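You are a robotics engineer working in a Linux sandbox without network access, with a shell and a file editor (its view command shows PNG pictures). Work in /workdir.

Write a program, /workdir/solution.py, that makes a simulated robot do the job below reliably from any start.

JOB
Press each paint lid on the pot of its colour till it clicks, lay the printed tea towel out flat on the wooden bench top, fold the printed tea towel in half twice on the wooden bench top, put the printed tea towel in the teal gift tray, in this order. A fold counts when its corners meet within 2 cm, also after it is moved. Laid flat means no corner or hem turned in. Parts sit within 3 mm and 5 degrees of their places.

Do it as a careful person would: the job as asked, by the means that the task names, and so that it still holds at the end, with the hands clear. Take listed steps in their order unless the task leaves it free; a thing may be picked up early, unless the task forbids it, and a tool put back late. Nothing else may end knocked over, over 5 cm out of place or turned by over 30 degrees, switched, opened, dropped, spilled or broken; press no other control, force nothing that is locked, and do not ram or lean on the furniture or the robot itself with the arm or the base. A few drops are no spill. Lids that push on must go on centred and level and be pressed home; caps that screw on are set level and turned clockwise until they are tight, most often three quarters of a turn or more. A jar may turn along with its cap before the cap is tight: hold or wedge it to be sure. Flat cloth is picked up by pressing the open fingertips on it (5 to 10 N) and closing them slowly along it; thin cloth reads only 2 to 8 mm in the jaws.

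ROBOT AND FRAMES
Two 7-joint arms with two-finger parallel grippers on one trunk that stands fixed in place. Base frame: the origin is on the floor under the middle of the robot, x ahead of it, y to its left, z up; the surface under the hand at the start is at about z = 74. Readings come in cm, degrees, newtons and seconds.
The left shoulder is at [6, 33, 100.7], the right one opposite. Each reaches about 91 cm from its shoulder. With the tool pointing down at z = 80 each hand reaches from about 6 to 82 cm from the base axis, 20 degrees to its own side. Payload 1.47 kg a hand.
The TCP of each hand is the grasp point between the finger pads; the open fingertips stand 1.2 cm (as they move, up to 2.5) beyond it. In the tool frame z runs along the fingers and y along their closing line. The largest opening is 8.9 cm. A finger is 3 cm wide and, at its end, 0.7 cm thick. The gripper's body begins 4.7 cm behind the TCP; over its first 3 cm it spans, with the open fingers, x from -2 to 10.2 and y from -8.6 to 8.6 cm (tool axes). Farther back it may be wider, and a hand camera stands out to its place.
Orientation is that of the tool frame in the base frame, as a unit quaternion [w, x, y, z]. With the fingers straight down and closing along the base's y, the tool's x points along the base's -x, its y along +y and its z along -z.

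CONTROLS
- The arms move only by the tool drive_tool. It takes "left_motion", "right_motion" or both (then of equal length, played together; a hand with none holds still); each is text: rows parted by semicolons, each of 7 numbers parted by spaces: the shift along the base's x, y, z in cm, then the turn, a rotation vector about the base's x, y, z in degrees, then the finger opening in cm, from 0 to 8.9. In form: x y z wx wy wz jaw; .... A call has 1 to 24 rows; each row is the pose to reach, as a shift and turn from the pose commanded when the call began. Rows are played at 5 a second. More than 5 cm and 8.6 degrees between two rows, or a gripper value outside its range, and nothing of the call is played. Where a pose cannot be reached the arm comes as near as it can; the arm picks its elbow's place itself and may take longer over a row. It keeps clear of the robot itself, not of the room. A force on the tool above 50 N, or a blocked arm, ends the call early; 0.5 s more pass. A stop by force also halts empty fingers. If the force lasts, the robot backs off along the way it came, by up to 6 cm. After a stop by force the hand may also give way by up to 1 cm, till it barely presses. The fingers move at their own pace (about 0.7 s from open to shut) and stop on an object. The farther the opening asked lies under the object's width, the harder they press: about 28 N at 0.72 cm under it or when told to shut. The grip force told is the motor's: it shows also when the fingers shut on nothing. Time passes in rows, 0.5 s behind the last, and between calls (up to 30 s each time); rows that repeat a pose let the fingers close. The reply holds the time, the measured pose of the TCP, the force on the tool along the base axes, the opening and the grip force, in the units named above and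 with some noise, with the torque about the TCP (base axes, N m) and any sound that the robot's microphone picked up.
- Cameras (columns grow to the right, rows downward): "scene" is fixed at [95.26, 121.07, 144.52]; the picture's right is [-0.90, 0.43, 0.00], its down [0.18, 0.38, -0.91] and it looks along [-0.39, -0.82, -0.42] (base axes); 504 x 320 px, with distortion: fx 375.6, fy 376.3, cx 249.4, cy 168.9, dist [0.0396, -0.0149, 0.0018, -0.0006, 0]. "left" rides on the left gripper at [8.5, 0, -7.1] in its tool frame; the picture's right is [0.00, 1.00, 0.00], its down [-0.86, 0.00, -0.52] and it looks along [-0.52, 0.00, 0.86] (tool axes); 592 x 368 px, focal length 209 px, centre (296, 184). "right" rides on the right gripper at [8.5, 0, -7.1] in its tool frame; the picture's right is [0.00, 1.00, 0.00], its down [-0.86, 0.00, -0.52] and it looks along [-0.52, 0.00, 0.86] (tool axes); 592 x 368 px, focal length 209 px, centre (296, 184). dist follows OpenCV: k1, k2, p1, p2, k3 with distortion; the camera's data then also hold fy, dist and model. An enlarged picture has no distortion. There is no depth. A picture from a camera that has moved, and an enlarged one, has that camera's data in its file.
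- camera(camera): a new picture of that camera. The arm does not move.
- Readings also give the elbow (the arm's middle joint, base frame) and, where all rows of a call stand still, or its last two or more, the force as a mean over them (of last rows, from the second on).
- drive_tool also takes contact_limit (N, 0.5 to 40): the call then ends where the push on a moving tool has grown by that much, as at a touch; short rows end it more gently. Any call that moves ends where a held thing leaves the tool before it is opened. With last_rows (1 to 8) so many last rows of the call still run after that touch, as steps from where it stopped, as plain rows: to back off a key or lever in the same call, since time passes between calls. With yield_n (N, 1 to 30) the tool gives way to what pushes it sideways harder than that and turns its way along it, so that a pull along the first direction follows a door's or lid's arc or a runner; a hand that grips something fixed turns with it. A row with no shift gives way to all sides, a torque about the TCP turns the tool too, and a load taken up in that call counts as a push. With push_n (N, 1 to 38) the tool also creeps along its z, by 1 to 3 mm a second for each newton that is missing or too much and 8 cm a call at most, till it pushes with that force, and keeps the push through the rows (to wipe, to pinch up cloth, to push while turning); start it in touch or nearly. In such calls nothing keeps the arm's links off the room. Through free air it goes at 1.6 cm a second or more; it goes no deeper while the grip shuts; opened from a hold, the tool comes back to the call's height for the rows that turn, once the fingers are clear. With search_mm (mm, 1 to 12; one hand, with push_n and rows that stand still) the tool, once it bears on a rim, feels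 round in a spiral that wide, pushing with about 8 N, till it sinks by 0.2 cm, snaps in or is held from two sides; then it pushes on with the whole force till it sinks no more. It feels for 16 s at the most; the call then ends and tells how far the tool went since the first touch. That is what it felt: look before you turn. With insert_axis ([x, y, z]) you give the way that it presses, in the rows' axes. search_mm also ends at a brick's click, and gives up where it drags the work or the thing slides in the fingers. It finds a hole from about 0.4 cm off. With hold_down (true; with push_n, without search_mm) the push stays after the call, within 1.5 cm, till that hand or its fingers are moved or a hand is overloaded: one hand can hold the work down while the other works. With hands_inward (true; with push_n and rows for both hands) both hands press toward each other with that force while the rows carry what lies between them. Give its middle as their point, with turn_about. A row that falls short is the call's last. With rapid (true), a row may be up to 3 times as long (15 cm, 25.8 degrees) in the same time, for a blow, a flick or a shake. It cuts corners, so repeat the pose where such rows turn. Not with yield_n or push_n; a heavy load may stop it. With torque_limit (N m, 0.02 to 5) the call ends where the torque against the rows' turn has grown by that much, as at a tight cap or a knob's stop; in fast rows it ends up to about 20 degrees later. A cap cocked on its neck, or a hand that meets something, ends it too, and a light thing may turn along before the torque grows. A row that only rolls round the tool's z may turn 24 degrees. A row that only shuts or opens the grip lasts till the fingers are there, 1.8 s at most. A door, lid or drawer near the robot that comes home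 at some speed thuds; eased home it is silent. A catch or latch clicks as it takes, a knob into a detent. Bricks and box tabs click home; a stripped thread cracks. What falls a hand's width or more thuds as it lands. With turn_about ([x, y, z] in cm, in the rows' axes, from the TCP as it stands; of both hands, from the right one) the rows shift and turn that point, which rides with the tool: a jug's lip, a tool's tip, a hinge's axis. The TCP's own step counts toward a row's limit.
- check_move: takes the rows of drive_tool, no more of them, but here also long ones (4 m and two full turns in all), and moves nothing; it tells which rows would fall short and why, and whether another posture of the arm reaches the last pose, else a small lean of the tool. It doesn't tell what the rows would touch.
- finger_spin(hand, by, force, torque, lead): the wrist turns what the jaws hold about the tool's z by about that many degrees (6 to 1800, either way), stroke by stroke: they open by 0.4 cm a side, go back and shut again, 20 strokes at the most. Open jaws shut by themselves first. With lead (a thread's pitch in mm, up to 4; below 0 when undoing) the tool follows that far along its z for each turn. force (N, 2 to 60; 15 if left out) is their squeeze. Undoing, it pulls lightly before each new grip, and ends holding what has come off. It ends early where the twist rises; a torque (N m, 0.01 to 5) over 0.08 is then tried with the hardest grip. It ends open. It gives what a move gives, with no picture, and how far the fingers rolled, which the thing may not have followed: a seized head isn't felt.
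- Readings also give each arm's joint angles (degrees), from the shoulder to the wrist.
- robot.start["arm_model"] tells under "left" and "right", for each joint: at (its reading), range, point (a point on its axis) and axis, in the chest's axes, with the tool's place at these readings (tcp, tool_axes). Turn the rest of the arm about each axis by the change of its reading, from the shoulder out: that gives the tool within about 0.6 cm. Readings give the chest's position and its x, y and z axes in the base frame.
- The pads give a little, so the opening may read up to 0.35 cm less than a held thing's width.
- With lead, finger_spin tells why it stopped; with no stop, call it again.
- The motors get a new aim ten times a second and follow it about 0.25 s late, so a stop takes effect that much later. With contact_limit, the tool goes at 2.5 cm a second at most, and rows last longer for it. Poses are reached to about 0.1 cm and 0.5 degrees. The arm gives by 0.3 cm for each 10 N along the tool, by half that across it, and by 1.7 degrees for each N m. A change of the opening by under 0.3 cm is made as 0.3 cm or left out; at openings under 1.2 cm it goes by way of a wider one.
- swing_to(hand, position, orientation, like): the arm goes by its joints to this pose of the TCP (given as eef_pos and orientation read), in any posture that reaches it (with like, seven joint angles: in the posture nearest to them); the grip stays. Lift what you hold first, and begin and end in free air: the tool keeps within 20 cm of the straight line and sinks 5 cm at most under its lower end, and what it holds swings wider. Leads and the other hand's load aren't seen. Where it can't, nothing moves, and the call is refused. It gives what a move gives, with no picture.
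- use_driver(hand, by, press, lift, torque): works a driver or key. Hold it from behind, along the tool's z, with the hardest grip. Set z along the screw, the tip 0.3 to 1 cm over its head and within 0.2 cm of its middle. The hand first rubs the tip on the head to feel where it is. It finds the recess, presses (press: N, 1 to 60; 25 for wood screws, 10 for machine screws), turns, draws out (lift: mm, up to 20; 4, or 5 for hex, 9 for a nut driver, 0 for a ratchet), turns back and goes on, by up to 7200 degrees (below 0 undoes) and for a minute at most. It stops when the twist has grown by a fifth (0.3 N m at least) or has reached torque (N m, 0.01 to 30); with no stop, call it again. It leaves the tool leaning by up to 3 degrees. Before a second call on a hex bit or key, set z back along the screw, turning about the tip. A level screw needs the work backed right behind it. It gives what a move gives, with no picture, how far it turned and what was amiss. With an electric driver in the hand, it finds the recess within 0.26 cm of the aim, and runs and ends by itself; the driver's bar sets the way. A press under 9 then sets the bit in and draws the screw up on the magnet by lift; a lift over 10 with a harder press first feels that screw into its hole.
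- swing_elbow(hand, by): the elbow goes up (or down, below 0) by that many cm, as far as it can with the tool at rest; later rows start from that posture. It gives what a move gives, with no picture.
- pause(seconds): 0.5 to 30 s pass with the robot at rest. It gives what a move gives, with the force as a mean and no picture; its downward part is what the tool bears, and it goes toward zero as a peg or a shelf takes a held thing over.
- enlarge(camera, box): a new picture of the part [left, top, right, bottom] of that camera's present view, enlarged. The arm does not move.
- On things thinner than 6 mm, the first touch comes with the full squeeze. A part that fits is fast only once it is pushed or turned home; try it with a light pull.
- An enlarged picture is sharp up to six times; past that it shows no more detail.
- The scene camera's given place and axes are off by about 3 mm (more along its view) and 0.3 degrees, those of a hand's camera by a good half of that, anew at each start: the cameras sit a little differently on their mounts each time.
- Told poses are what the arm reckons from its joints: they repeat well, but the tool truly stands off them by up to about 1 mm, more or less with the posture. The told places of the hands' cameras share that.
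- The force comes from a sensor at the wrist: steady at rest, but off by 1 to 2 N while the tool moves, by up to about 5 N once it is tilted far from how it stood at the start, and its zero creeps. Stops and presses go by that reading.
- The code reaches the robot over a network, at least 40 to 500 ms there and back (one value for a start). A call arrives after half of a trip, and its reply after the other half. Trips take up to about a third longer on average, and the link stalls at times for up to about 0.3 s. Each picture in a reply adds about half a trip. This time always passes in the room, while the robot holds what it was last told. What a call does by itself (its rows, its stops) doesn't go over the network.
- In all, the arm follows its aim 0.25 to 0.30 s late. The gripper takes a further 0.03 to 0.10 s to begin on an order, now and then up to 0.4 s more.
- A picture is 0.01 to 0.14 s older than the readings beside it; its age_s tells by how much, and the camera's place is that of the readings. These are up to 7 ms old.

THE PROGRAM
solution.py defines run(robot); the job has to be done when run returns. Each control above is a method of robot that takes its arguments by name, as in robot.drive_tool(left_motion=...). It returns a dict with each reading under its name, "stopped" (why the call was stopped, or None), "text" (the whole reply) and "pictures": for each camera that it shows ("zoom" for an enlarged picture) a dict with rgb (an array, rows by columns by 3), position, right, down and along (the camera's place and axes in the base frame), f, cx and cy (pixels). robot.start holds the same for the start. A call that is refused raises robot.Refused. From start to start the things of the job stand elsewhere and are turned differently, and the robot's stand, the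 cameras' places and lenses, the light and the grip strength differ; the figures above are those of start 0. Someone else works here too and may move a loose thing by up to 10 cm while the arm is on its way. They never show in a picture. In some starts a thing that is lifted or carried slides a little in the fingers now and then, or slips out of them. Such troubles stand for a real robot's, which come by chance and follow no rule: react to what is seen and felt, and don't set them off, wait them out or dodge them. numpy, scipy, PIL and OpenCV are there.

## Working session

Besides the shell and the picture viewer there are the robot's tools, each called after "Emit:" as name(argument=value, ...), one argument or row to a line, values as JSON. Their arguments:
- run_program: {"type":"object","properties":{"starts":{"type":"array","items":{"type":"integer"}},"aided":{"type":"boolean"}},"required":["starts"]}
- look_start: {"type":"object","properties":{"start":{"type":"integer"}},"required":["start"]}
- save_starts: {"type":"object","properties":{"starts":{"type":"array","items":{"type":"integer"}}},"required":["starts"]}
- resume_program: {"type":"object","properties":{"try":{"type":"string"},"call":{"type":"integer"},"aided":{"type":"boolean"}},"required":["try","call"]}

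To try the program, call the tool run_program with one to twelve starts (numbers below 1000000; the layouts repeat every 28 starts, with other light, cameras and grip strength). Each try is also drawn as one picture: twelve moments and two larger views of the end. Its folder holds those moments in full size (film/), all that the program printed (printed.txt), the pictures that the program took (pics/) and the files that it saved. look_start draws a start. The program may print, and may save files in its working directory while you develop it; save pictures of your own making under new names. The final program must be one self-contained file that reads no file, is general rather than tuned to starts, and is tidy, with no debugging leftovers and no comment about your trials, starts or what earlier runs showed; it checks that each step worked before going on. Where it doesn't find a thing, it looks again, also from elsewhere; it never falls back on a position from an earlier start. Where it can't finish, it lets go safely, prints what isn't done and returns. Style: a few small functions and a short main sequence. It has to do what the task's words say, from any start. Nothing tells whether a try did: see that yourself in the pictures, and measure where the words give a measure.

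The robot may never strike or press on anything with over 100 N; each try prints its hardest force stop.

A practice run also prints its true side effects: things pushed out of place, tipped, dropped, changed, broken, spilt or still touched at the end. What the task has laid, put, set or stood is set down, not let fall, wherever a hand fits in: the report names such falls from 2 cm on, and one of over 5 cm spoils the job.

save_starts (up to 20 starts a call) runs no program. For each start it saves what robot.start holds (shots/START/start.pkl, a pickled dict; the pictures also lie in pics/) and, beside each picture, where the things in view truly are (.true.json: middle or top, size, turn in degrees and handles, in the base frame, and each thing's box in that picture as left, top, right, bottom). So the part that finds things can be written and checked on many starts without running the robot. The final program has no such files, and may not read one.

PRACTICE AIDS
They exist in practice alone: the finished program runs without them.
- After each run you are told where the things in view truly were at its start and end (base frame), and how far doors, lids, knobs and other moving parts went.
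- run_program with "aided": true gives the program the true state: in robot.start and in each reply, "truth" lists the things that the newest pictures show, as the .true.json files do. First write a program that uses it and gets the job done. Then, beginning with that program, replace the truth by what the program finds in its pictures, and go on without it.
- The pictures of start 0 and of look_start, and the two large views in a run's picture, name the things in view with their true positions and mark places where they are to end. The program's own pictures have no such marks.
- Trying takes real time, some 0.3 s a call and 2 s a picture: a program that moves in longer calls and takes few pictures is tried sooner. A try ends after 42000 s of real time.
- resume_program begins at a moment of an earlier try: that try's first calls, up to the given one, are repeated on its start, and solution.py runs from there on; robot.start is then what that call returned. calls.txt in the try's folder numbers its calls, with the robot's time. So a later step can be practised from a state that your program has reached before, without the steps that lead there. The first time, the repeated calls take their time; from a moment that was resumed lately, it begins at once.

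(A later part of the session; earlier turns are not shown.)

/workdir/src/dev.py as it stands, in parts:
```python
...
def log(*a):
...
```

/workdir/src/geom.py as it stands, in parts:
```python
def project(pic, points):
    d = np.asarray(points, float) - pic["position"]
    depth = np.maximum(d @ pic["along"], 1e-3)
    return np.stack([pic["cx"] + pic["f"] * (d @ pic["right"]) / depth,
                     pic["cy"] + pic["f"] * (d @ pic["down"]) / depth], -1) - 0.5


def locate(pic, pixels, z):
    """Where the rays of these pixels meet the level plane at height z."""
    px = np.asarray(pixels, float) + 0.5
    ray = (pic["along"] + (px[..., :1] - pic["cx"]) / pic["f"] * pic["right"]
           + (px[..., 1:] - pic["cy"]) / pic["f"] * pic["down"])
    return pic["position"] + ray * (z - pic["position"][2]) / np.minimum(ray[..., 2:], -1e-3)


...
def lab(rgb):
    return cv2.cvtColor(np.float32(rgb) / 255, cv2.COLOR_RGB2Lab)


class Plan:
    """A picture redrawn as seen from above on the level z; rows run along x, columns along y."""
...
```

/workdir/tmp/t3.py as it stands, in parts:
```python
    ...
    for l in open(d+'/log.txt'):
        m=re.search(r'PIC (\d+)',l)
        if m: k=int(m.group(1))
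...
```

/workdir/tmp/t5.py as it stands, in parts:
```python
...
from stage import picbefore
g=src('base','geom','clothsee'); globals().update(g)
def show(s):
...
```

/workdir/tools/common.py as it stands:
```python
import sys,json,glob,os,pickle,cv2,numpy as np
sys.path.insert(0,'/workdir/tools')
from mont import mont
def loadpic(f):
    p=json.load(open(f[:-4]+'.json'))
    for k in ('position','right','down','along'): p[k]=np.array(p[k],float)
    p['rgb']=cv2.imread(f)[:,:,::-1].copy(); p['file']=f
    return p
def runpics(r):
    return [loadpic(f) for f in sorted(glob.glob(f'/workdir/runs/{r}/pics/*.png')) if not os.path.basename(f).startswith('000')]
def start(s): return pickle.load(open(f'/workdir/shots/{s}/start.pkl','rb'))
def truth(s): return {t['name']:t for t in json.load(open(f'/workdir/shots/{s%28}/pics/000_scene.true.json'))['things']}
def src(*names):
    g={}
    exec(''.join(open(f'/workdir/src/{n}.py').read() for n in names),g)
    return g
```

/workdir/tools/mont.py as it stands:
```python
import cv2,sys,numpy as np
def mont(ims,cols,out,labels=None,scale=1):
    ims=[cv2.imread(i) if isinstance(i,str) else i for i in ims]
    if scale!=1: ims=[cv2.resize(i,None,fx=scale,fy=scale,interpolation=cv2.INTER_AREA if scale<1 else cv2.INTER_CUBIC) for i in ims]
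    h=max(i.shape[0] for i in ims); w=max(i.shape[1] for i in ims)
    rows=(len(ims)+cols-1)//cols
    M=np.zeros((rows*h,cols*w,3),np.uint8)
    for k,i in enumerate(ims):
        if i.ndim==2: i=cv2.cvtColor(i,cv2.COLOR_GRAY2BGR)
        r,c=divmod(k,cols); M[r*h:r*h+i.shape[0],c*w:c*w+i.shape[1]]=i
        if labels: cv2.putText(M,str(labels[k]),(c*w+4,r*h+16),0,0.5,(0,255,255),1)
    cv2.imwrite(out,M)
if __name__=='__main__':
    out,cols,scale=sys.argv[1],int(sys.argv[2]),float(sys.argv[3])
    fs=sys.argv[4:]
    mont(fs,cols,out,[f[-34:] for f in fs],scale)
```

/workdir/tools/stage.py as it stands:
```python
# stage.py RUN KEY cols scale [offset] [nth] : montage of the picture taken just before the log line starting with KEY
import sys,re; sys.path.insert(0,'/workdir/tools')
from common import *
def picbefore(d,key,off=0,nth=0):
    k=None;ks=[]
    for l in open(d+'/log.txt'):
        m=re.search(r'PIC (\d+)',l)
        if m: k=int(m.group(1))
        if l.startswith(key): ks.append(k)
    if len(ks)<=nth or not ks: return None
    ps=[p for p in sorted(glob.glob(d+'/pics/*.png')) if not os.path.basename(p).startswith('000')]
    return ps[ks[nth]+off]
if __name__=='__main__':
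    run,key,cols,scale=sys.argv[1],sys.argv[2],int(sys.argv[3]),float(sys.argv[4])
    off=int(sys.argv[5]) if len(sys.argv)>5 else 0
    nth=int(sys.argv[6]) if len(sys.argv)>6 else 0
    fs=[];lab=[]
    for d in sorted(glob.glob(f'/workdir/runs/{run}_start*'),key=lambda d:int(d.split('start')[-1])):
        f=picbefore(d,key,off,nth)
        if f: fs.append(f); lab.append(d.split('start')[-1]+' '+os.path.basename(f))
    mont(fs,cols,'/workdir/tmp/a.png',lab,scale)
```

View /workdir/tmp/a.png

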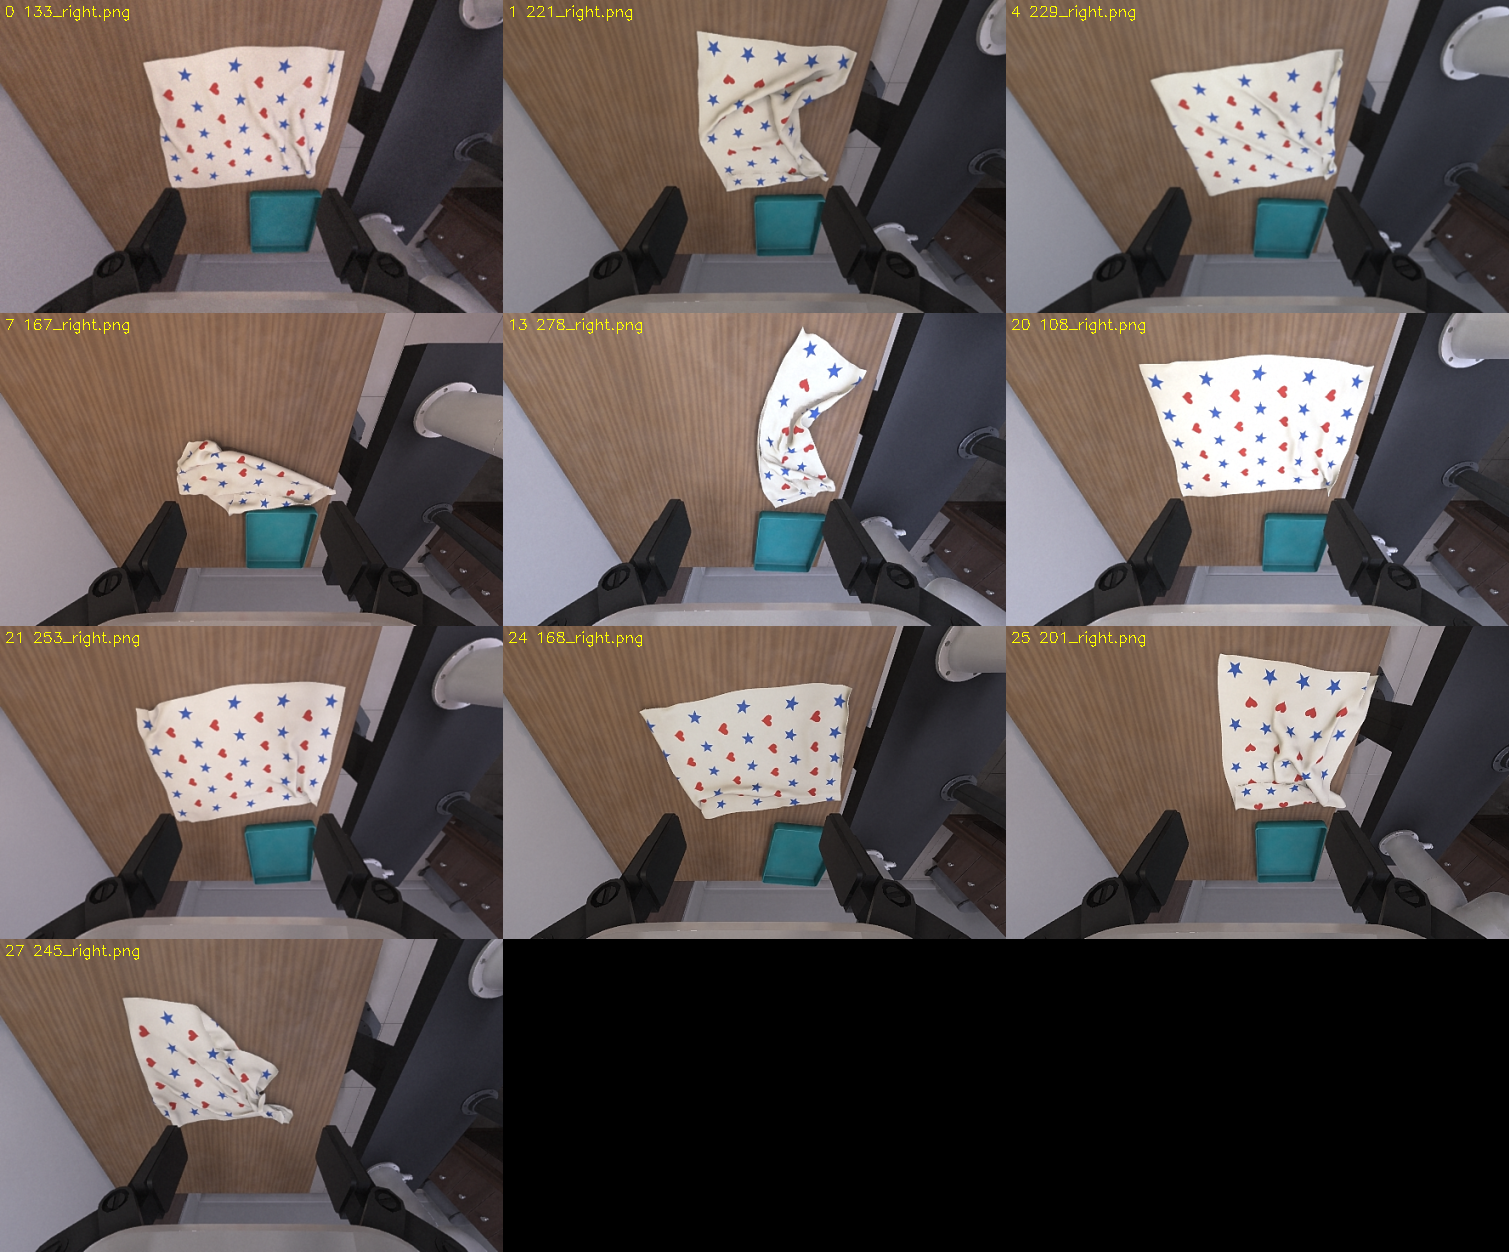

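```bash
cd /workdir
sed -n '/^VIEW_flat/,$p' runs/010_start20/log.txt | grep -v PIC | cut -c1-260 | head -60
```

```text
VIEW_flat 1.0 {'name': 'printed tea towel', 'centre': [47.5, -10.7, 74.3], 'corners': [[26.3, 4.6, 75.4], [23.8, -27.1, 74.8], [72.9, -27.3, 74.1], [71.1, 7.9, 74.8]], 'top_z': 78.1, 'own_corners': [[71.1, 7.9, 74.8], [72.9, -27.3, 74.1], [23.8, -27.1, 74.8], 
CORNERS [24.68, 5.69] [23.61, -27.53]
#86 [2655] t=186.1  l n=11 [25.96, 4.36, 75.57, 272.51, 2.43, 0.05] F[-0.2, 0.0, -0.1] w3.55 j7=147 | r n=11 [24.8, -26.01, 75.65, 92.19, 2.27, -0.12] F[-0.1, 0.3, 0.0] w3.58 j7=153 |   
#87 [2675] t=187.8  l n=5 [26.07, 4.14, 74.18, 272.03, 2.6, -0.12] F[-0.5, 0.5, 4.4] w3.58 j7=164 | r n=5 [24.79, -25.96, 74.11, 92.19, 2.51, 0.29] F[0.1, 0.1, 1.1] w3.58 j7=155 |   
#88 [2686] t=188.7  l n=1 [26.09, 4.1, 74.13, 272.11, 2.76, -0.11] F[0.1, 1.6, 6.8] w3.58 j7=165 | r n=1 [24.8, -25.96, 74.09, 92.19, 2.43, 0.21] F[-0.6, -0.7, 7.0] w3.65 j7=155 |   
Z_one_open 3.58 3.65
#91 [2722] t=191.0  l n=6 [27.79, 4.13, 74.28, 271.7, 2.6, -0.45] F[-2.1, -0.3, 7.9] w0.67 j7=163 | r n=6 [26.59, -25.82, 74.13, 92.43, 2.67, 0.14] F[-2.2, -0.4, 7.7] w0.19 j7=156 |   
#92 [2744] t=192.7  l n=2 [27.76, 4.32, 76.49, 272.27, -0.25, 0.4] F[-0.4, -0.2, 0.1] w0.19 j7=146 | r n=2 [26.58, -25.85, 76.53, 91.94, 0.0, 0.0] F[0.1, 0.2, -0.5] w0.19 j7=152 |   
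Z_one_up 0.19 0.19
GRIP_one True 0.19 0.19 [[71.1, 7.9, 74.8], [72.9, -27.3, 74.1], [26.7, -27.4, 78.8], [28.3, 4.1, 75.2]]
#95 [2815] t=198.3  l n=18 [46.88, 4.58, 81.01, 272.59, 0.0, -0.16] F[-0.2, 0.0, -0.2] w0.19 j7=143 | r n=18 [48.01, -25.7, 80.99, 91.94, 0.0, 0.0] F[0.0, 0.1, -0.2] w0.19 j7=141 |   
TAIL_one [56.43, -10.2] 15.75 [57.51, 7.91] [58.97, -27.19] [[57.2, 7.7, 74.8], [59.0, -27.2, 74.1], [48.1, -27.2, 83.3], [47.5, 4.4, 79.7]]
#98 [2847] t=200.7  l n=6 [54.63, 5.31, 75.99, 272.11, 0.08, 0.24] F[-0.1, -0.1, 0.1] w0.19 j7=141 | r n=6 [55.82, -24.82, 76.0, 92.59, -0.16, -0.0] F[0.1, 0.3, -0.3] w0.19 j7=138 |   
#99 [2863] t=202.0  l n=3 [54.69, 5.28, 74.87, 272.11, 0.08, 0.24] F[-0.2, 0.6, 1.7] w0.19 j7=141 | r n=3 [55.82, -24.89, 74.76, 92.43, 0.0, 0.0] F[0.0, 0.1, 0.0] w0.19 j7=138 |   
Z_one_down 0.19 0.19
#102 [2895] t=204.8  l n=7 [60.57, 5.51, 74.73, 272.11, -0.01, 0.32] F[-0.3, 0.1, -0.5] w4.00 j7=137 | r n=7 [61.81, -24.66, 74.72, 92.43, -0.16, -0.0] F[-0.2, 0.2, 0.1] w4.00 j7=133 |   
#103 [2904] t=206.5  l n=1 [60.56, 5.56, 78.74, 272.11, -0.01, 0.32] F[-0.2, 0.1, 0.0] w4.00 j7=136 | r n=1 [61.8, -24.66, 78.78, 92.59, 0.0, 0.0] F[-0.1, 0.1, -0.2] w4.00 j7=132 |   
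Z_one_free 4.0 4.0
#106 [2914] t=210.3  l n=9 [38.31, 11.84, 108.04, 270.0, 0.08, -0.08] F[0.1, -0.1, 0.0] w8.90 j7=108 | r n=9 [46.41, -18.88, 107.93, 90.0, -0.24, 0.08] F[0.0, 0.3, -0.1] w8.90 j7=141 |   
VIEW_one 0.51 {'name': 'printed tea towel', 'centre': [46.9, -10.5, 74.4], 'corners': [[34.0, 6.6, 75.4], [35.7, -29.1, 74.7], [61.3, -26.0, 74.1], [57.6, 7.6, 74.6]], 'top_z': 77.0, 'own_corners': [[57.6, 7.6, 74.6], [59.1, -27.2, 74.1], [61.3, -26.0, 74.1], 
CORNERS [57.61, 8.05] [33.69, 7.19]
#108 [2929] t=213.9  r n=13 [35.94, 1.8, 75.57, 180.34, -0.11, -0.0] F[0.2, 0.0, 0.3] w1.79 j7=94 |   
#109 [2948] t=215.9  r n=7 [36.06, 1.79, 74.31, 180.11, -0.11, -0.0] F[0.0, -0.3, 0.9] w1.79 j7=95 | {'contact_limit': 3} stopped in row 7 (right hand): the force on the tool changed by as much as was asked; the commanded pose now lies on the row's line, as fa
PROBE 74.31 0.6
#110 [2958] t=217.7  r n=1 [35.9, 1.75, 77.28, 180.11, 0.0, 0.0] F[0.2, 0.2, 0.0] w1.79 j7=94 |   
#111 [2962] t=219.1  r n=3 [35.55, 10.37, 75.57, 180.11, -0.11, -0.0] F[-0.2, -0.3, 0.0] w1.79 j7=97 |   
#112 [2968] t=221.2  r n=7 [35.5, 10.38, 74.05, 180.11, 0.0, 0.0] F[0.0, 0.1, 0.5] w1.79 j7=97 | {'contact_limit': 3} stopped in row 7 (right hand): the force on the tool changed by as much as was asked; the commanded pose now lies on the row's line, as far al
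PROBE 74.05 0.5
#113 [2971] t=222.1  r n=1 [35.61, 10.32, 77.03, 180.11, -0.0, 0.11] F[0.5, 0.2, 0.2] w1.79 j7=96 |   
THICK 2 0.26
#114 [2976] t=223.1  l n=14 [38.59, 11.74, 107.77, 268.87, 0.24, -0.08] F[-0.2, 0.2, 0.0] w6.21 j7=107 | r n=14 [35.62, 10.23, 77.1, 180.11, 0.0, -0.11] F[0.5, 0.1, -0.1] w6.24 j7=96 |  stopped in row 2 (left hand): the arm was blocked (arm near the other arm)
#115 [2979] t=224.2  l n=24 [38.66, 11.68, 107.61, 268.22, 0.16, -0.16] F[-0.1, 0.1, 0.0] w6.21 j7=107 | r n=24 [35.59, 10.12, 77.02, 180.11, 0.0, 0.0] F[-0.1, 0.0, 0.2] w6.24 j7=96 |   ['left hand out of reach, approached as far as the arm can: row 2 (row 2: 
#116 [2982] t=225.1  l n=24 [38.66, 11.69, 107.61, 268.22, 0.16, -0.16] F[0.0, 0.1, 0.2] w6.21 j7=107 | r n=24 [35.59, 10.13, 77.02, 180.11, 0.0, 0.0] F[0.0, 0.2, 0.2] w6.24 j7=96 |   ['left hand out of reach, approached as far as the arm can: row 1 (row 1: th
#117 [2985] t=226.0  l n=24 [38.79, 11.63, 107.49, 268.22, 0.16, -0.16] F[0.0, 0.0, 0.0] w6.21 j7=107 | r n=24 [35.53, 10.07, 77.03, 180.11, 0.0, 0.0] F[0.1, -0.1, -0.1] w6.24 j7=96 |   ['left hand out of reach, approached as far as the arm can: row 1 (row 1: 
#118 [2988] t=226.9  l n=24 [38.78, 11.63, 107.5, 268.22, 0.16, -0.16] F[-0.1, 0.1, -0.1] w6.21 j7=107 | r n=24 [35.55, 10.03, 77.0, 180.11, 0.0, 0.0] F[-0.3, 0.1, -0.1] w6.24 j7=96 |   ['left hand out of reach, approached as far as the arm can: row 1 (row 1: 
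#119 [2991] t=228.0  l n=2 [38.75, 11.66, 107.01, 268.22, 0.08, -0.08] F[-0.1, 0.0, 0.0] w6.21 j7=107 | r n=2 [35.58, 9.95, 76.58, 180.11, 0.0, 0.0] F[0.1, 0.1, 0.2] w6.24 j7=96 |   ['stops so far: 1']
#120 [2993] t=228.9  l n=1 [38.75, 11.64, 106.93, 268.22, 0.16, -0.16] F[0.0, 0.1, 0.4] w6.21 j7=107 | r n=1 [35.57, 9.95, 76.41, 180.11, 0.0, 0.0] F[-0.1, 0.2, -0.2] w6.24 j7=96 |   ['stops so far: 1']
#121 [2995] t=229.8  l n=1 [38.77, 11.62, 106.72, 268.22, 0.16, -0.16] F[0.2, 0.0, 0.1] w6.21 j7=107 | r n=1 [35.56, 9.97, 76.19, 180.11, -0.11, -0.0] F[0.2, 0.0, 0.1] w6.24 j7=96 |   ['stops so far: 1']
#122 [2998] t=230.7  l n=1 [38.79, 11.62, 106.5, 268.22, 0.16, -0.16] F[0.0, -0.1, 0.0] w6.21 j7=107 | r n=1 [35.55, 9.95, 75.96, 180.11, -0.11, -0.0] F[0.1, -0.2, 0.4] w6.24 j7=96 |   ['stops so far: 1']
#123 [3000] t=231.6  l n=1 [38.79, 11.63, 106.3, 268.22, 0.16, -0.16] F[0.2, -0.1, 0.2] w6.21 j7=107 | r n=1 [35.54, 9.94, 75.77, 180.11, 0.0, 0.0] F[0.0, -0.1, 0.1] w6.24 j7=96 |   ['stops so far: 1']
Z_two_open 6.21 6.24
#126 [3008] t=233.8  l n=11 [38.79, 11.0, 106.32, 267.89, 0.39, -0.9] F[-0.5, -0.7, 1.1] w3.78 j7=107 | r n=11 [35.5, 9.39, 75.8, 180.34, 0.0, -0.69] F[0.0, 0.1, 0.0] w3.68 j7=96 |  stopped in row 6 (left hand): the arm was blocked (arm near the other arm); th
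#127 [3013] t=235.3  l n=20 [38.79, 11.03, 106.28, 267.89, 0.39, -0.9] F[0.0, 0.1, 0.0] w0.00 j7=107 | r n=20 [35.5, 9.39, 75.8, 180.34, 0.0, -0.69] F[0.1, 0.0, 0.0] w0.00 j7=96 |   ['left hand out of reach, approached as far as the arm can: row 1 (row 1: the 
Z_two_up 0.0 0.0
GRIP_two False 0.0 0.0 [[57.5, 7.7, 74.6], [59.1, -27.2, 74.1], [61.2, -26.0, 74.1], [57.9, 4.9, 74.4]]
#130 [3020] t=236.5  l n=16 [38.79, 11.03, 106.28, 267.89, 0.39, -0.9] F[0.0, 0.1, 0.0] w0.00 j7=107 | r n=16 [35.5, 9.4, 75.8, 180.34, 0.0, -0.69] F[0.2, 0.1, 0.0] w0.00 j7=96 |  stopped in row 1 (left hand): the arm was blocked (arm near the other arm); the 
Traceback (most recent call last):
  File "solution.py", line 876, in run
    main(robot)
    ~~~~^^^^^^^
  File "solution.py", line 870, in main
    scene = fold(bot, scene, -v, {"left": u, "right": -u}, dict.fromkeys(HANDS, 180), SHORT, V["d2"], 2, max(18, -(G["y0"] + 24 - 17.5)), "two")
  File "solution.py", line 773, in fold
    tail[h] = see(bot, h, z=TOP + 0.2 * layers, area=(guess - 9, guess + 9), cell=0.1).corner(u, sides[h])
              ~~~~~~~~~~~~~~~~~~~~~~~~~~~~~~~~~~~~~~~~~~~~~~~~~~~~~~~~~~~~~~~~~~~~~~~~~~~~~~~^^^^^^^^^^^^^
  File "solution.py", line 575, in corner
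    near = points[norm(points - self.farthest(u + v)) < 4]
                                ~~~~~~~~~~~~~^^^^^^^
  File "solution.py", line 569, in farthest
    raise Setback("the towel is not to be seen")
```

```bash
cd /workdir && cat > tools/seq.py <<'E'
# seq.py RUN starts keys cols scale : for each start, pictures before the KEY lines (key[:off[:nth]])
import sys; sys.path.insert(0,'/workdir/tools')
from stage import *
run,starts,keys,cols,scale=sys.argv[1:6]
ims=[];lab=[]
for s in starts.split(','):
    d=f'/workdir/runs/{run}_start{s}' if run!='-' else glob.glob(f'/workdir/runs/{s}_*')[0]
    for k in keys.split(','):
        a=k.split(':'); f=picbefore(d,a[0],*map(int,a[1:]))
        ims.append(cv2.resize(cv2.imread(f),(592,368),interpolation=cv2.INTER_AREA) if f else np.zeros((368,592,3),np.uint8)); lab.append(s+' '+k)
mont(ims,int(cols),'/workdir/tmp/a.png',lab,float(scale))
E
python3 tools/seq.py 010 20,21,0,24 Z_flat_open,Z_flat_up,Z_flat_down,Z_flat_free,Z_one_open,Z_one_up,Z_one_down,Z_one_free 4 0.62
```

```text
(no output)
```

View /workdir/tmp/a.png

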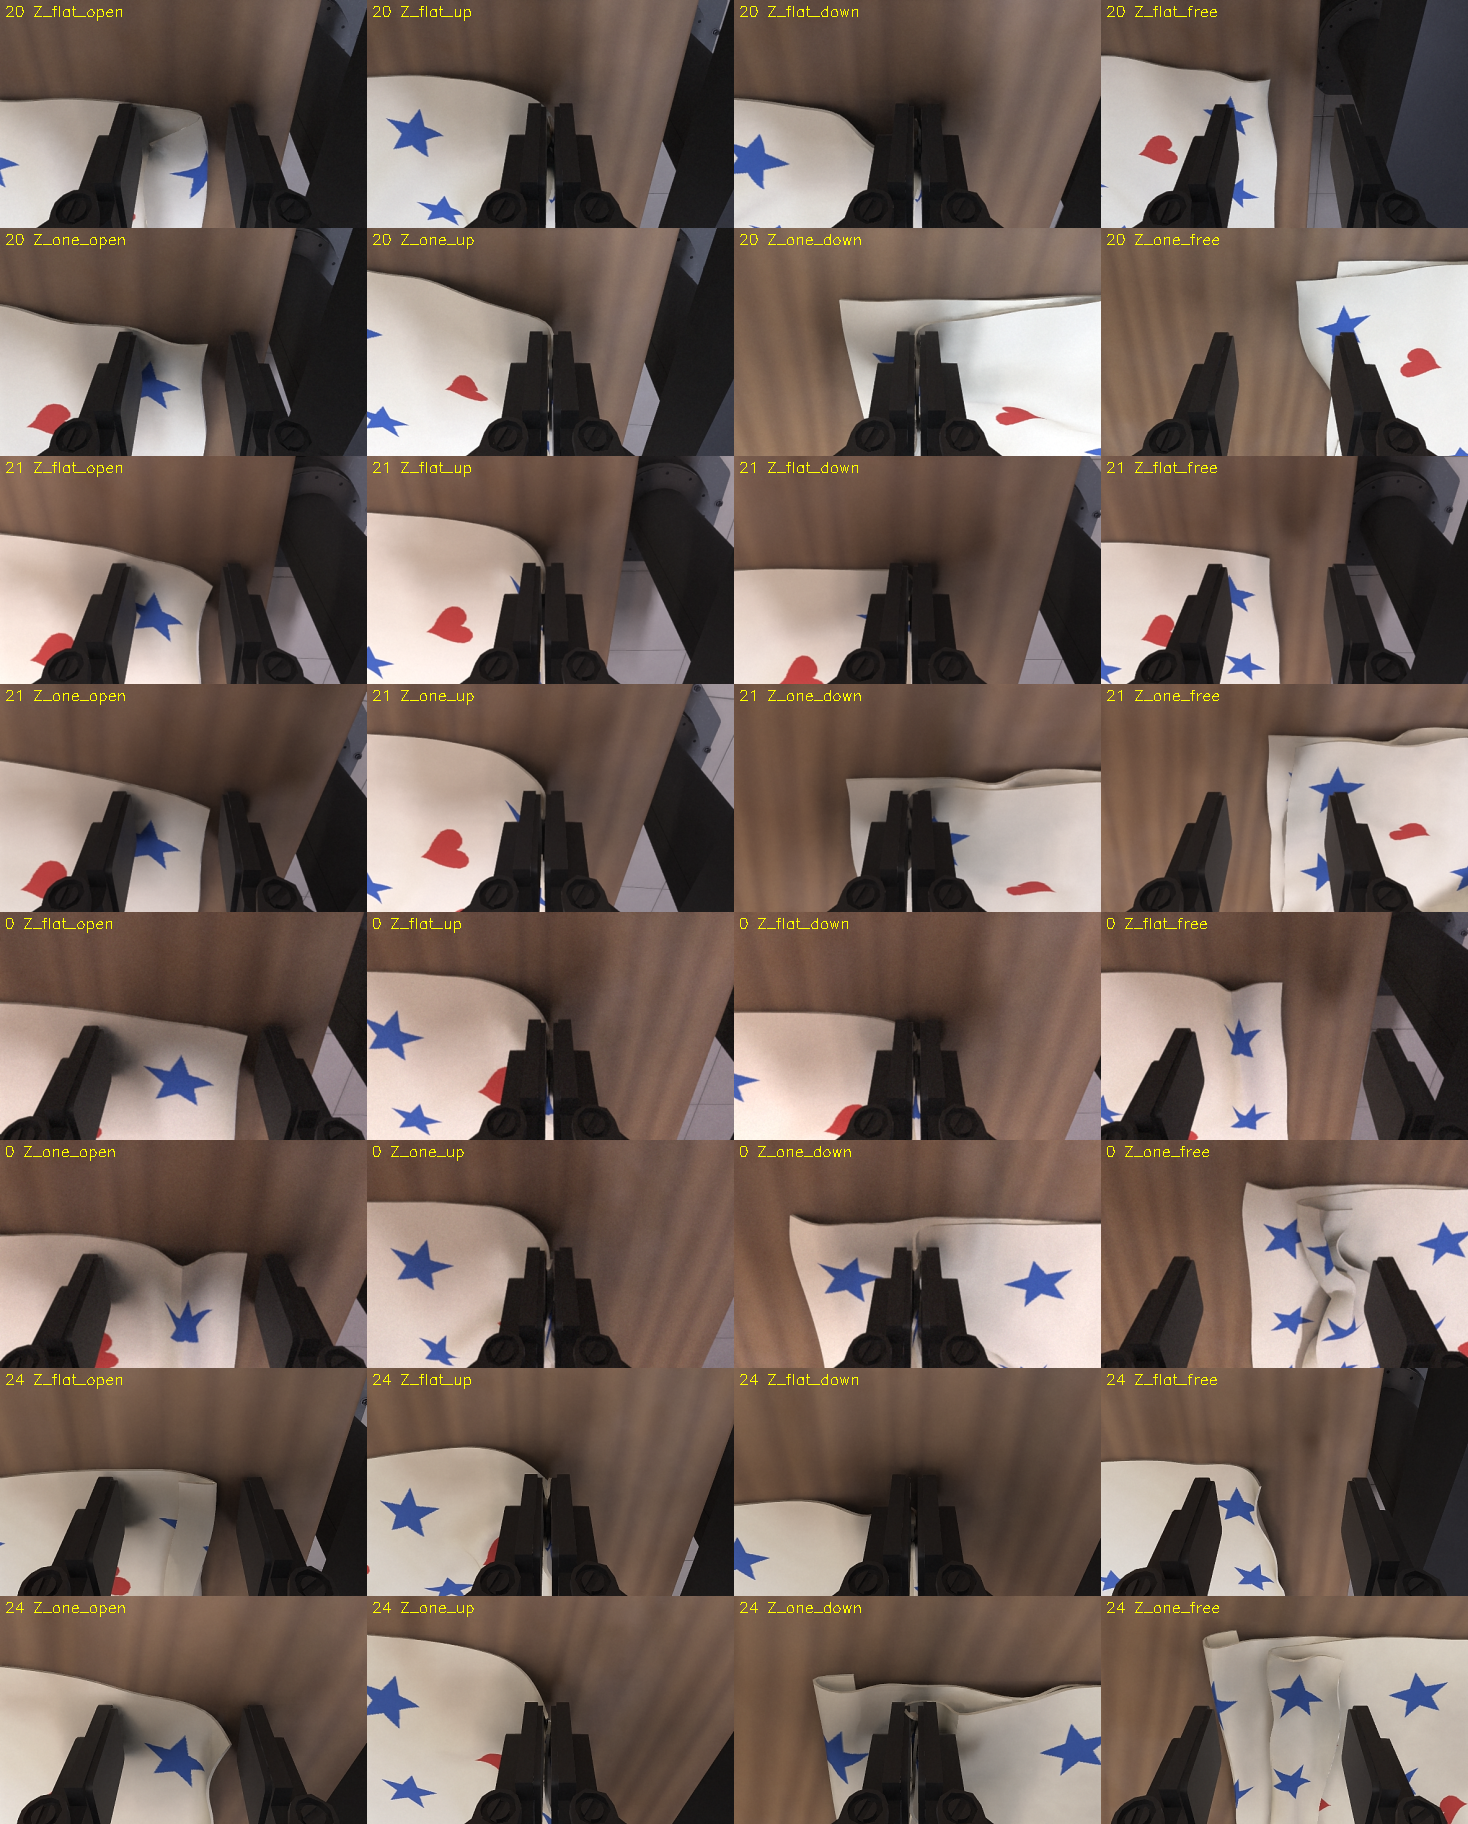

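```bash
cd /workdir && cat > tmp/t7.py <<'E'
import sys,re,ast; sys.path.insert(0,'tools')
from common import *
g=src('base','geom','clothsee'); globals().update(g)
ims=[];lab=[]
for s in [13,7,27,21,22,4,1,18,20,25,0,24]:
    d=f'runs/010_start{s}'; ps=[p for p in sorted(glob.glob(d+'/pics/*.png')) if not os.path.basename(p).startswith('000')]
    n=0
    for l in open(d+'/log.txt'):
        m=re.search(r'PIC (\d+)',l)
        if m: k=int(m.group(1))
        if l.startswith('TIP'): kt=k; tip=np.array(ast.literal_eval(l[4:l.index(']')+1]))
        if l.startswith('TRAIL') and n<4:
            n+=1
            p=loadpic(ps[kt]); sg=1 if 'right' in ps[kt] else -1
            c=tip+[0,sg*10]
            P=Plan(p,74.3,c-[12,14],c+[12,14],0.11); im=np.uint8(P.rgb[...,::-1]).copy()
            tw=[t for t in json.load(open(d+'/truth%03d.json'%kt)) if t['name']=='printed tea towel'][0]
            for q in tw['own_corners']:
                u=(locate(p,project(p,q),74.3)[:2]-P.low)/P.cell; cv2.circle(im,(int(u[1]),int(u[0])),4,(0,200,0),1)
            ims.append(np.ascontiguousarray(im[::-1,::-1])); lab.append(f'{s} '+l[6:10])
mont(ims,7,'tmp/a.png',lab,0.9)
E
python3 tmp/t7.py
```

```text
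(no output)
```

View /workdir/tmp/a.png

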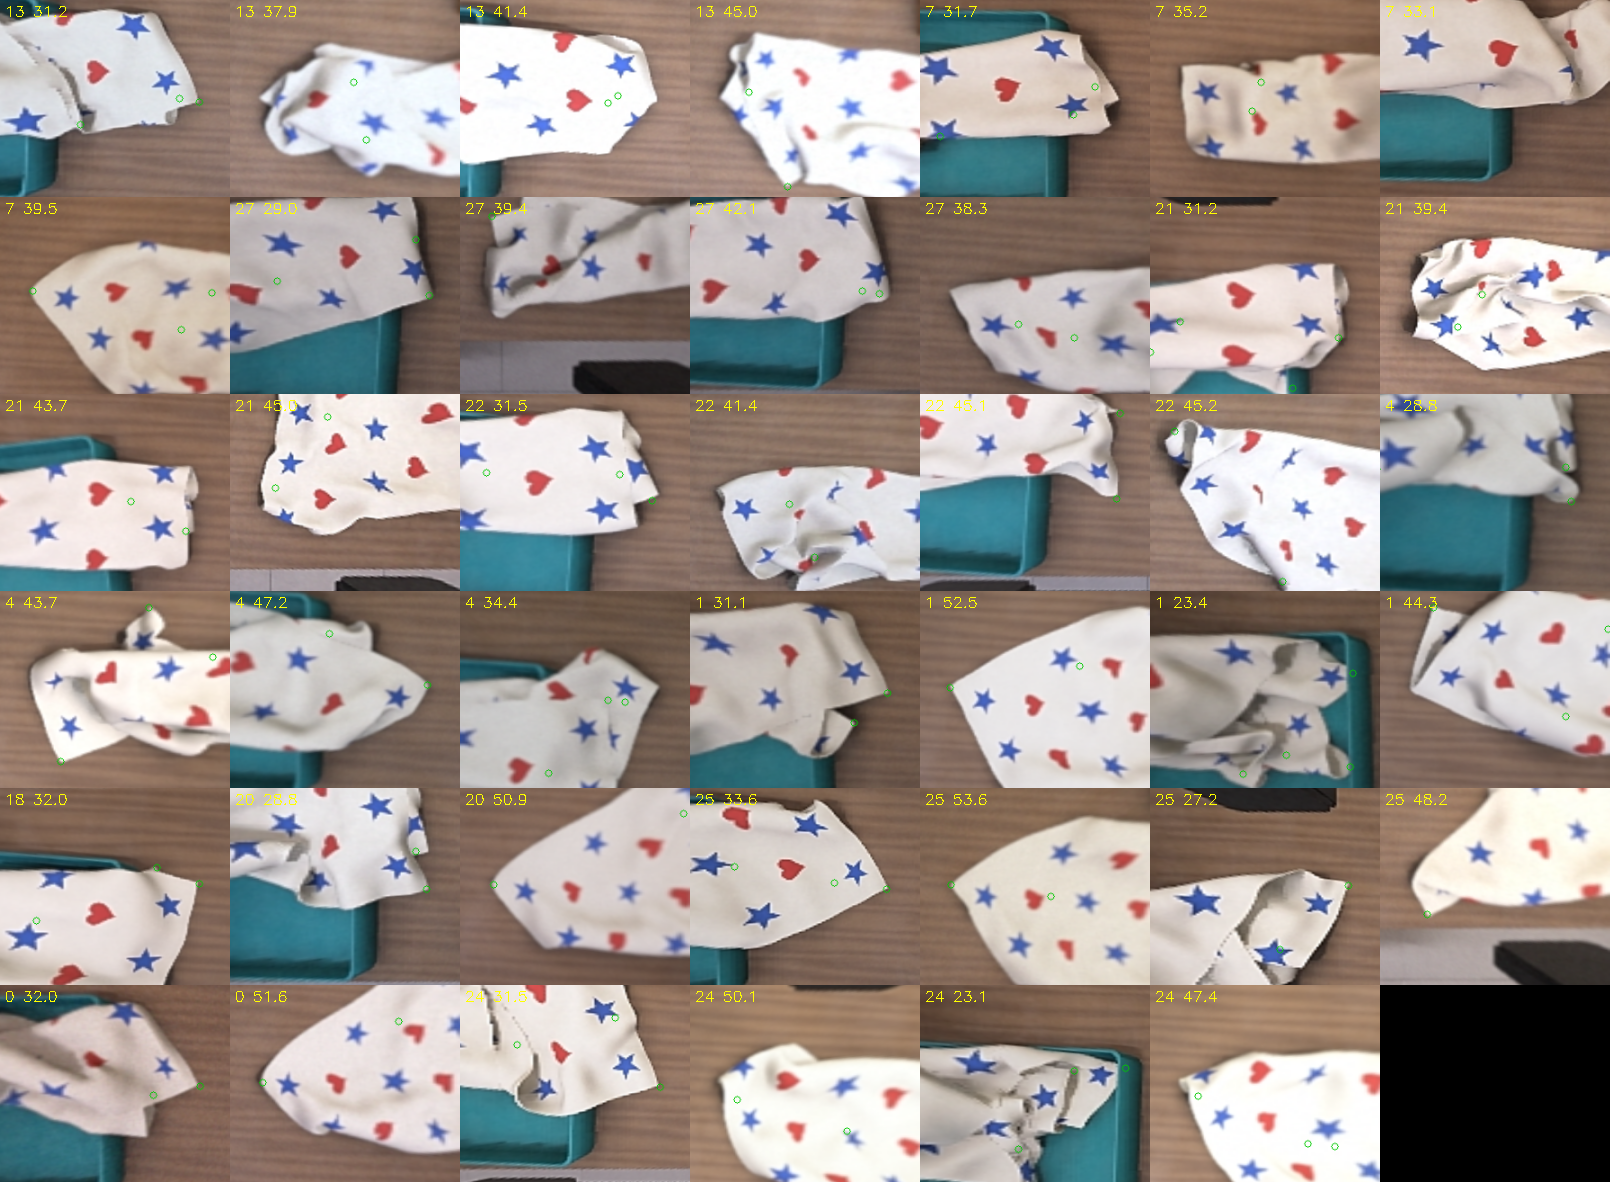

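```bash
cd /workdir && grep -c "left the tool" runs/010_*/log.txt runs/006_*/log.txt | grep -v ":0"; grep -h "left the tool\|thud" runs/010_*/log.txt runs/006_*/log.txt runs/005*/log.txt | cut -c1-250 | head; for s in 13 7 27 21 22 4 1 20 25 0 24; do echo $s $(grep -h "^Z_tip\|^TRAIL\|^Z_ear" runs/010_start$s/log.txt | cut -c1-10 | sed 's/Z_tip/w/;s/TRAIL/L/'); done; python3 tools/seq.py 010 20,24,25,1,0,4 EARS,SPREAD:1,VIEW_first,EARS:0:1,SPREAD:1:1,VIEW_first:0:1 6 0.46
```

```text
runs/010_start24/log.txt:1
runs/010_start27/log.txt:2
runs/010_start7/log.txt:1
runs/006_start15/log.txt:2
runs/006_start3/log.txt:1
runs/006_start5/log.txt:1
#166 [5175] t=392.6  r n=1 [41.85, 13.41, 78.17, 180.34, -0.0, 0.23] F[-0.2, -0.7, 0.4] w1.87 j7=22 |  stopped in row 1 (right hand): the held thing left the tool; the commanded pose is now the measured one ['right hand out of reach, approached as fa
#129 [5216] t=330.1  r n=19 [48.57, -25.3, 94.43, 89.35, -1.22, -1.05] F[0.4, -0.1, -0.9] w0.65 j7=102 |  stopped in row 16 (right hand): the held thing left the tool; the commanded pose is now the measured one ['stops so far: 1, the hardest at 55 N'
#202 [7252] t=490.9  l n=21 [49.66, 6.51, 79.29, 270.65, 0.72, 1.38] F[-0.2, -0.3, -0.9] w0.31 j7=138 | r n=21 [49.48, -28.29, 79.15, 89.51, 0.64, -1.3] F[0.0, 0.4, 0.6] w0.00 j7=98 |  stopped in row 18 (right hand): the held thing left the tool; the
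#210 [7362] t=502.8  l n=8 [48.26, 11.17, 107.9, 270.32, 0.08, 0.08] F[-0.2, 0.2, -1.0] w8.87 j7=117 | r n=8 [56.37, -19.63, 108.04, 90.08, -0.16, -0.32] F[0.2, -0.1, 0.2] w8.87 j7=105 |   ['heard: thud, thud, thud', 'stops so far: 1, the hardest at 
#125 [3271] t=267.7  l n=2 [28.63, -11.53, 76.44, 270.0, -0.16, 0.16] F[0.6, -0.6, -0.6] w0.29 j7=165 | r n=2 [29.68, -42.1, 76.54, 90.0, -0.16, 0.0] F[0.1, 0.6, -0.4] w0.00 j7=66 |  stopped in row 2 (right hand): the held thing left the tool; the co
#8 [244] t=19.1  l n=20 [59.53, 20.64, 100.86, 90.49, 9.89, 2.48] F[-0.4, 0.4, 0.5] w0.00 j7=-59 |  stopped in row 13 (left hand): the held thing left the tool; the commanded pose is now the measured one 
#29 [769] t=69.1  l n=15 [38.25, 23.67, 83.32, 160.77, -0.11, 0.72] F[-0.2, -0.1, -0.1] w0.24 j7=-22 | r n=15 [38.2, -23.3, 80.93, 151.98, 0.2, -1.11] F[0.1, 0.7, -0.4] w0.00 j7=47 |  stopped in row 13 (right hand): the held thing left the tool; the 
#55 [1477] t=129.1  l n=17 [33.89, -9.35, 83.08, 137.18, -0.06, 0.15] F[0.2, 0.1, -0.2] w0.00 j7=19 | r n=17 [41.0, -36.54, 83.14, 137.44, 0.08, 0.21] F[0.1, -0.1, 0.0] w0.20 j7=58 |  stopped in row 8 (left hand): the held thing left the tool; the co
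#58 [1499] t=117.3  l n=17 [25.21, 14.6, 75.26, 84.81, -0.08, -0.08] F[0.5, -0.2, 0.1] w0.07 j7=-40 | r n=17 [31.88, -29.16, 75.28, 264.89, -0.15, 0.17] F[0.0, 0.5, 0.0] w0.20 j7=-46 |  stopped in row 17 (left hand): the held thing left the tool; the
13 w 0.4 L 31.2 w 0.61 L 37.9 w 1.09 L 41.4 w 0.45 L 45.0 Z_ear 0.29 w 1.12 L 25.8 w 0.96 L 43.0 w 0.4 L 44.8 w 0.56 L 42.7 Z_ear 0.56
7 w 0.65 L 31.7 w 1.01 L 35.2 w 0.68 L 33.1 w 0.29 L 39.5 Z_ear 0.25
27 w 5.21 L 29.0 w 0.4 L 39.4 w 0.71 L 42.1 w 0.47 L 38.3 Z_ear 0.37 w 0.68 L 22.4 w 0.59 L 29.7 w 0.31 L 23.0 w 0.4 L 51.2 Z_ear 1.12
21 w 0.77 L 31.2 w 0.32 L 39.4 w 0.63 L 43.7 w 0.32 L 45.0 Z_ear 0.28 w 0.35 L 23.0 w 0.49 L 39.8 w 0.32 L 42.4 w 0.24 L 46.0 Z_ear 0.24
22 w 1.08 L 31.5 w 0.39 L 41.4 w 0.21 L 45.1 w 0.23 L 45.2
4 w 0.36 L 28.8 w 0.32 L 43.7 w 0.28 L 47.2 Z_ear 0.28 w 0.8 L 34.4 w 0.28 L 41.6 w 0.43 L 51.0 Z_ear 0.28
1 w 0.24 L 31.1 w 0.29 L 52.5 Z_ear 0.29 w 0.96 L 23.4 w 0.29 L 44.3 w 0.24 L 41.5 w 0.29 L 49.5 Z_ear 0.24
20 w 0.26 L 28.8 w 0.29 L 50.9 Z_ear 0.29
25 w 0.29 L 33.6 w 0.23 L 53.6 Z_ear 0.23 w 0.23 L 27.2 w 0.49 L 48.2 Z_ear 0.23
0 w 0.27 L 32.0 w 0.19 L 51.6 Z_ear 0.23
24 w 0.23 L 31.5 w 0.43 L 50.1 Z_ear 0.23 w 3.37 L 23.1 w 0.4 L 47.4 Z_ear 0.23
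```

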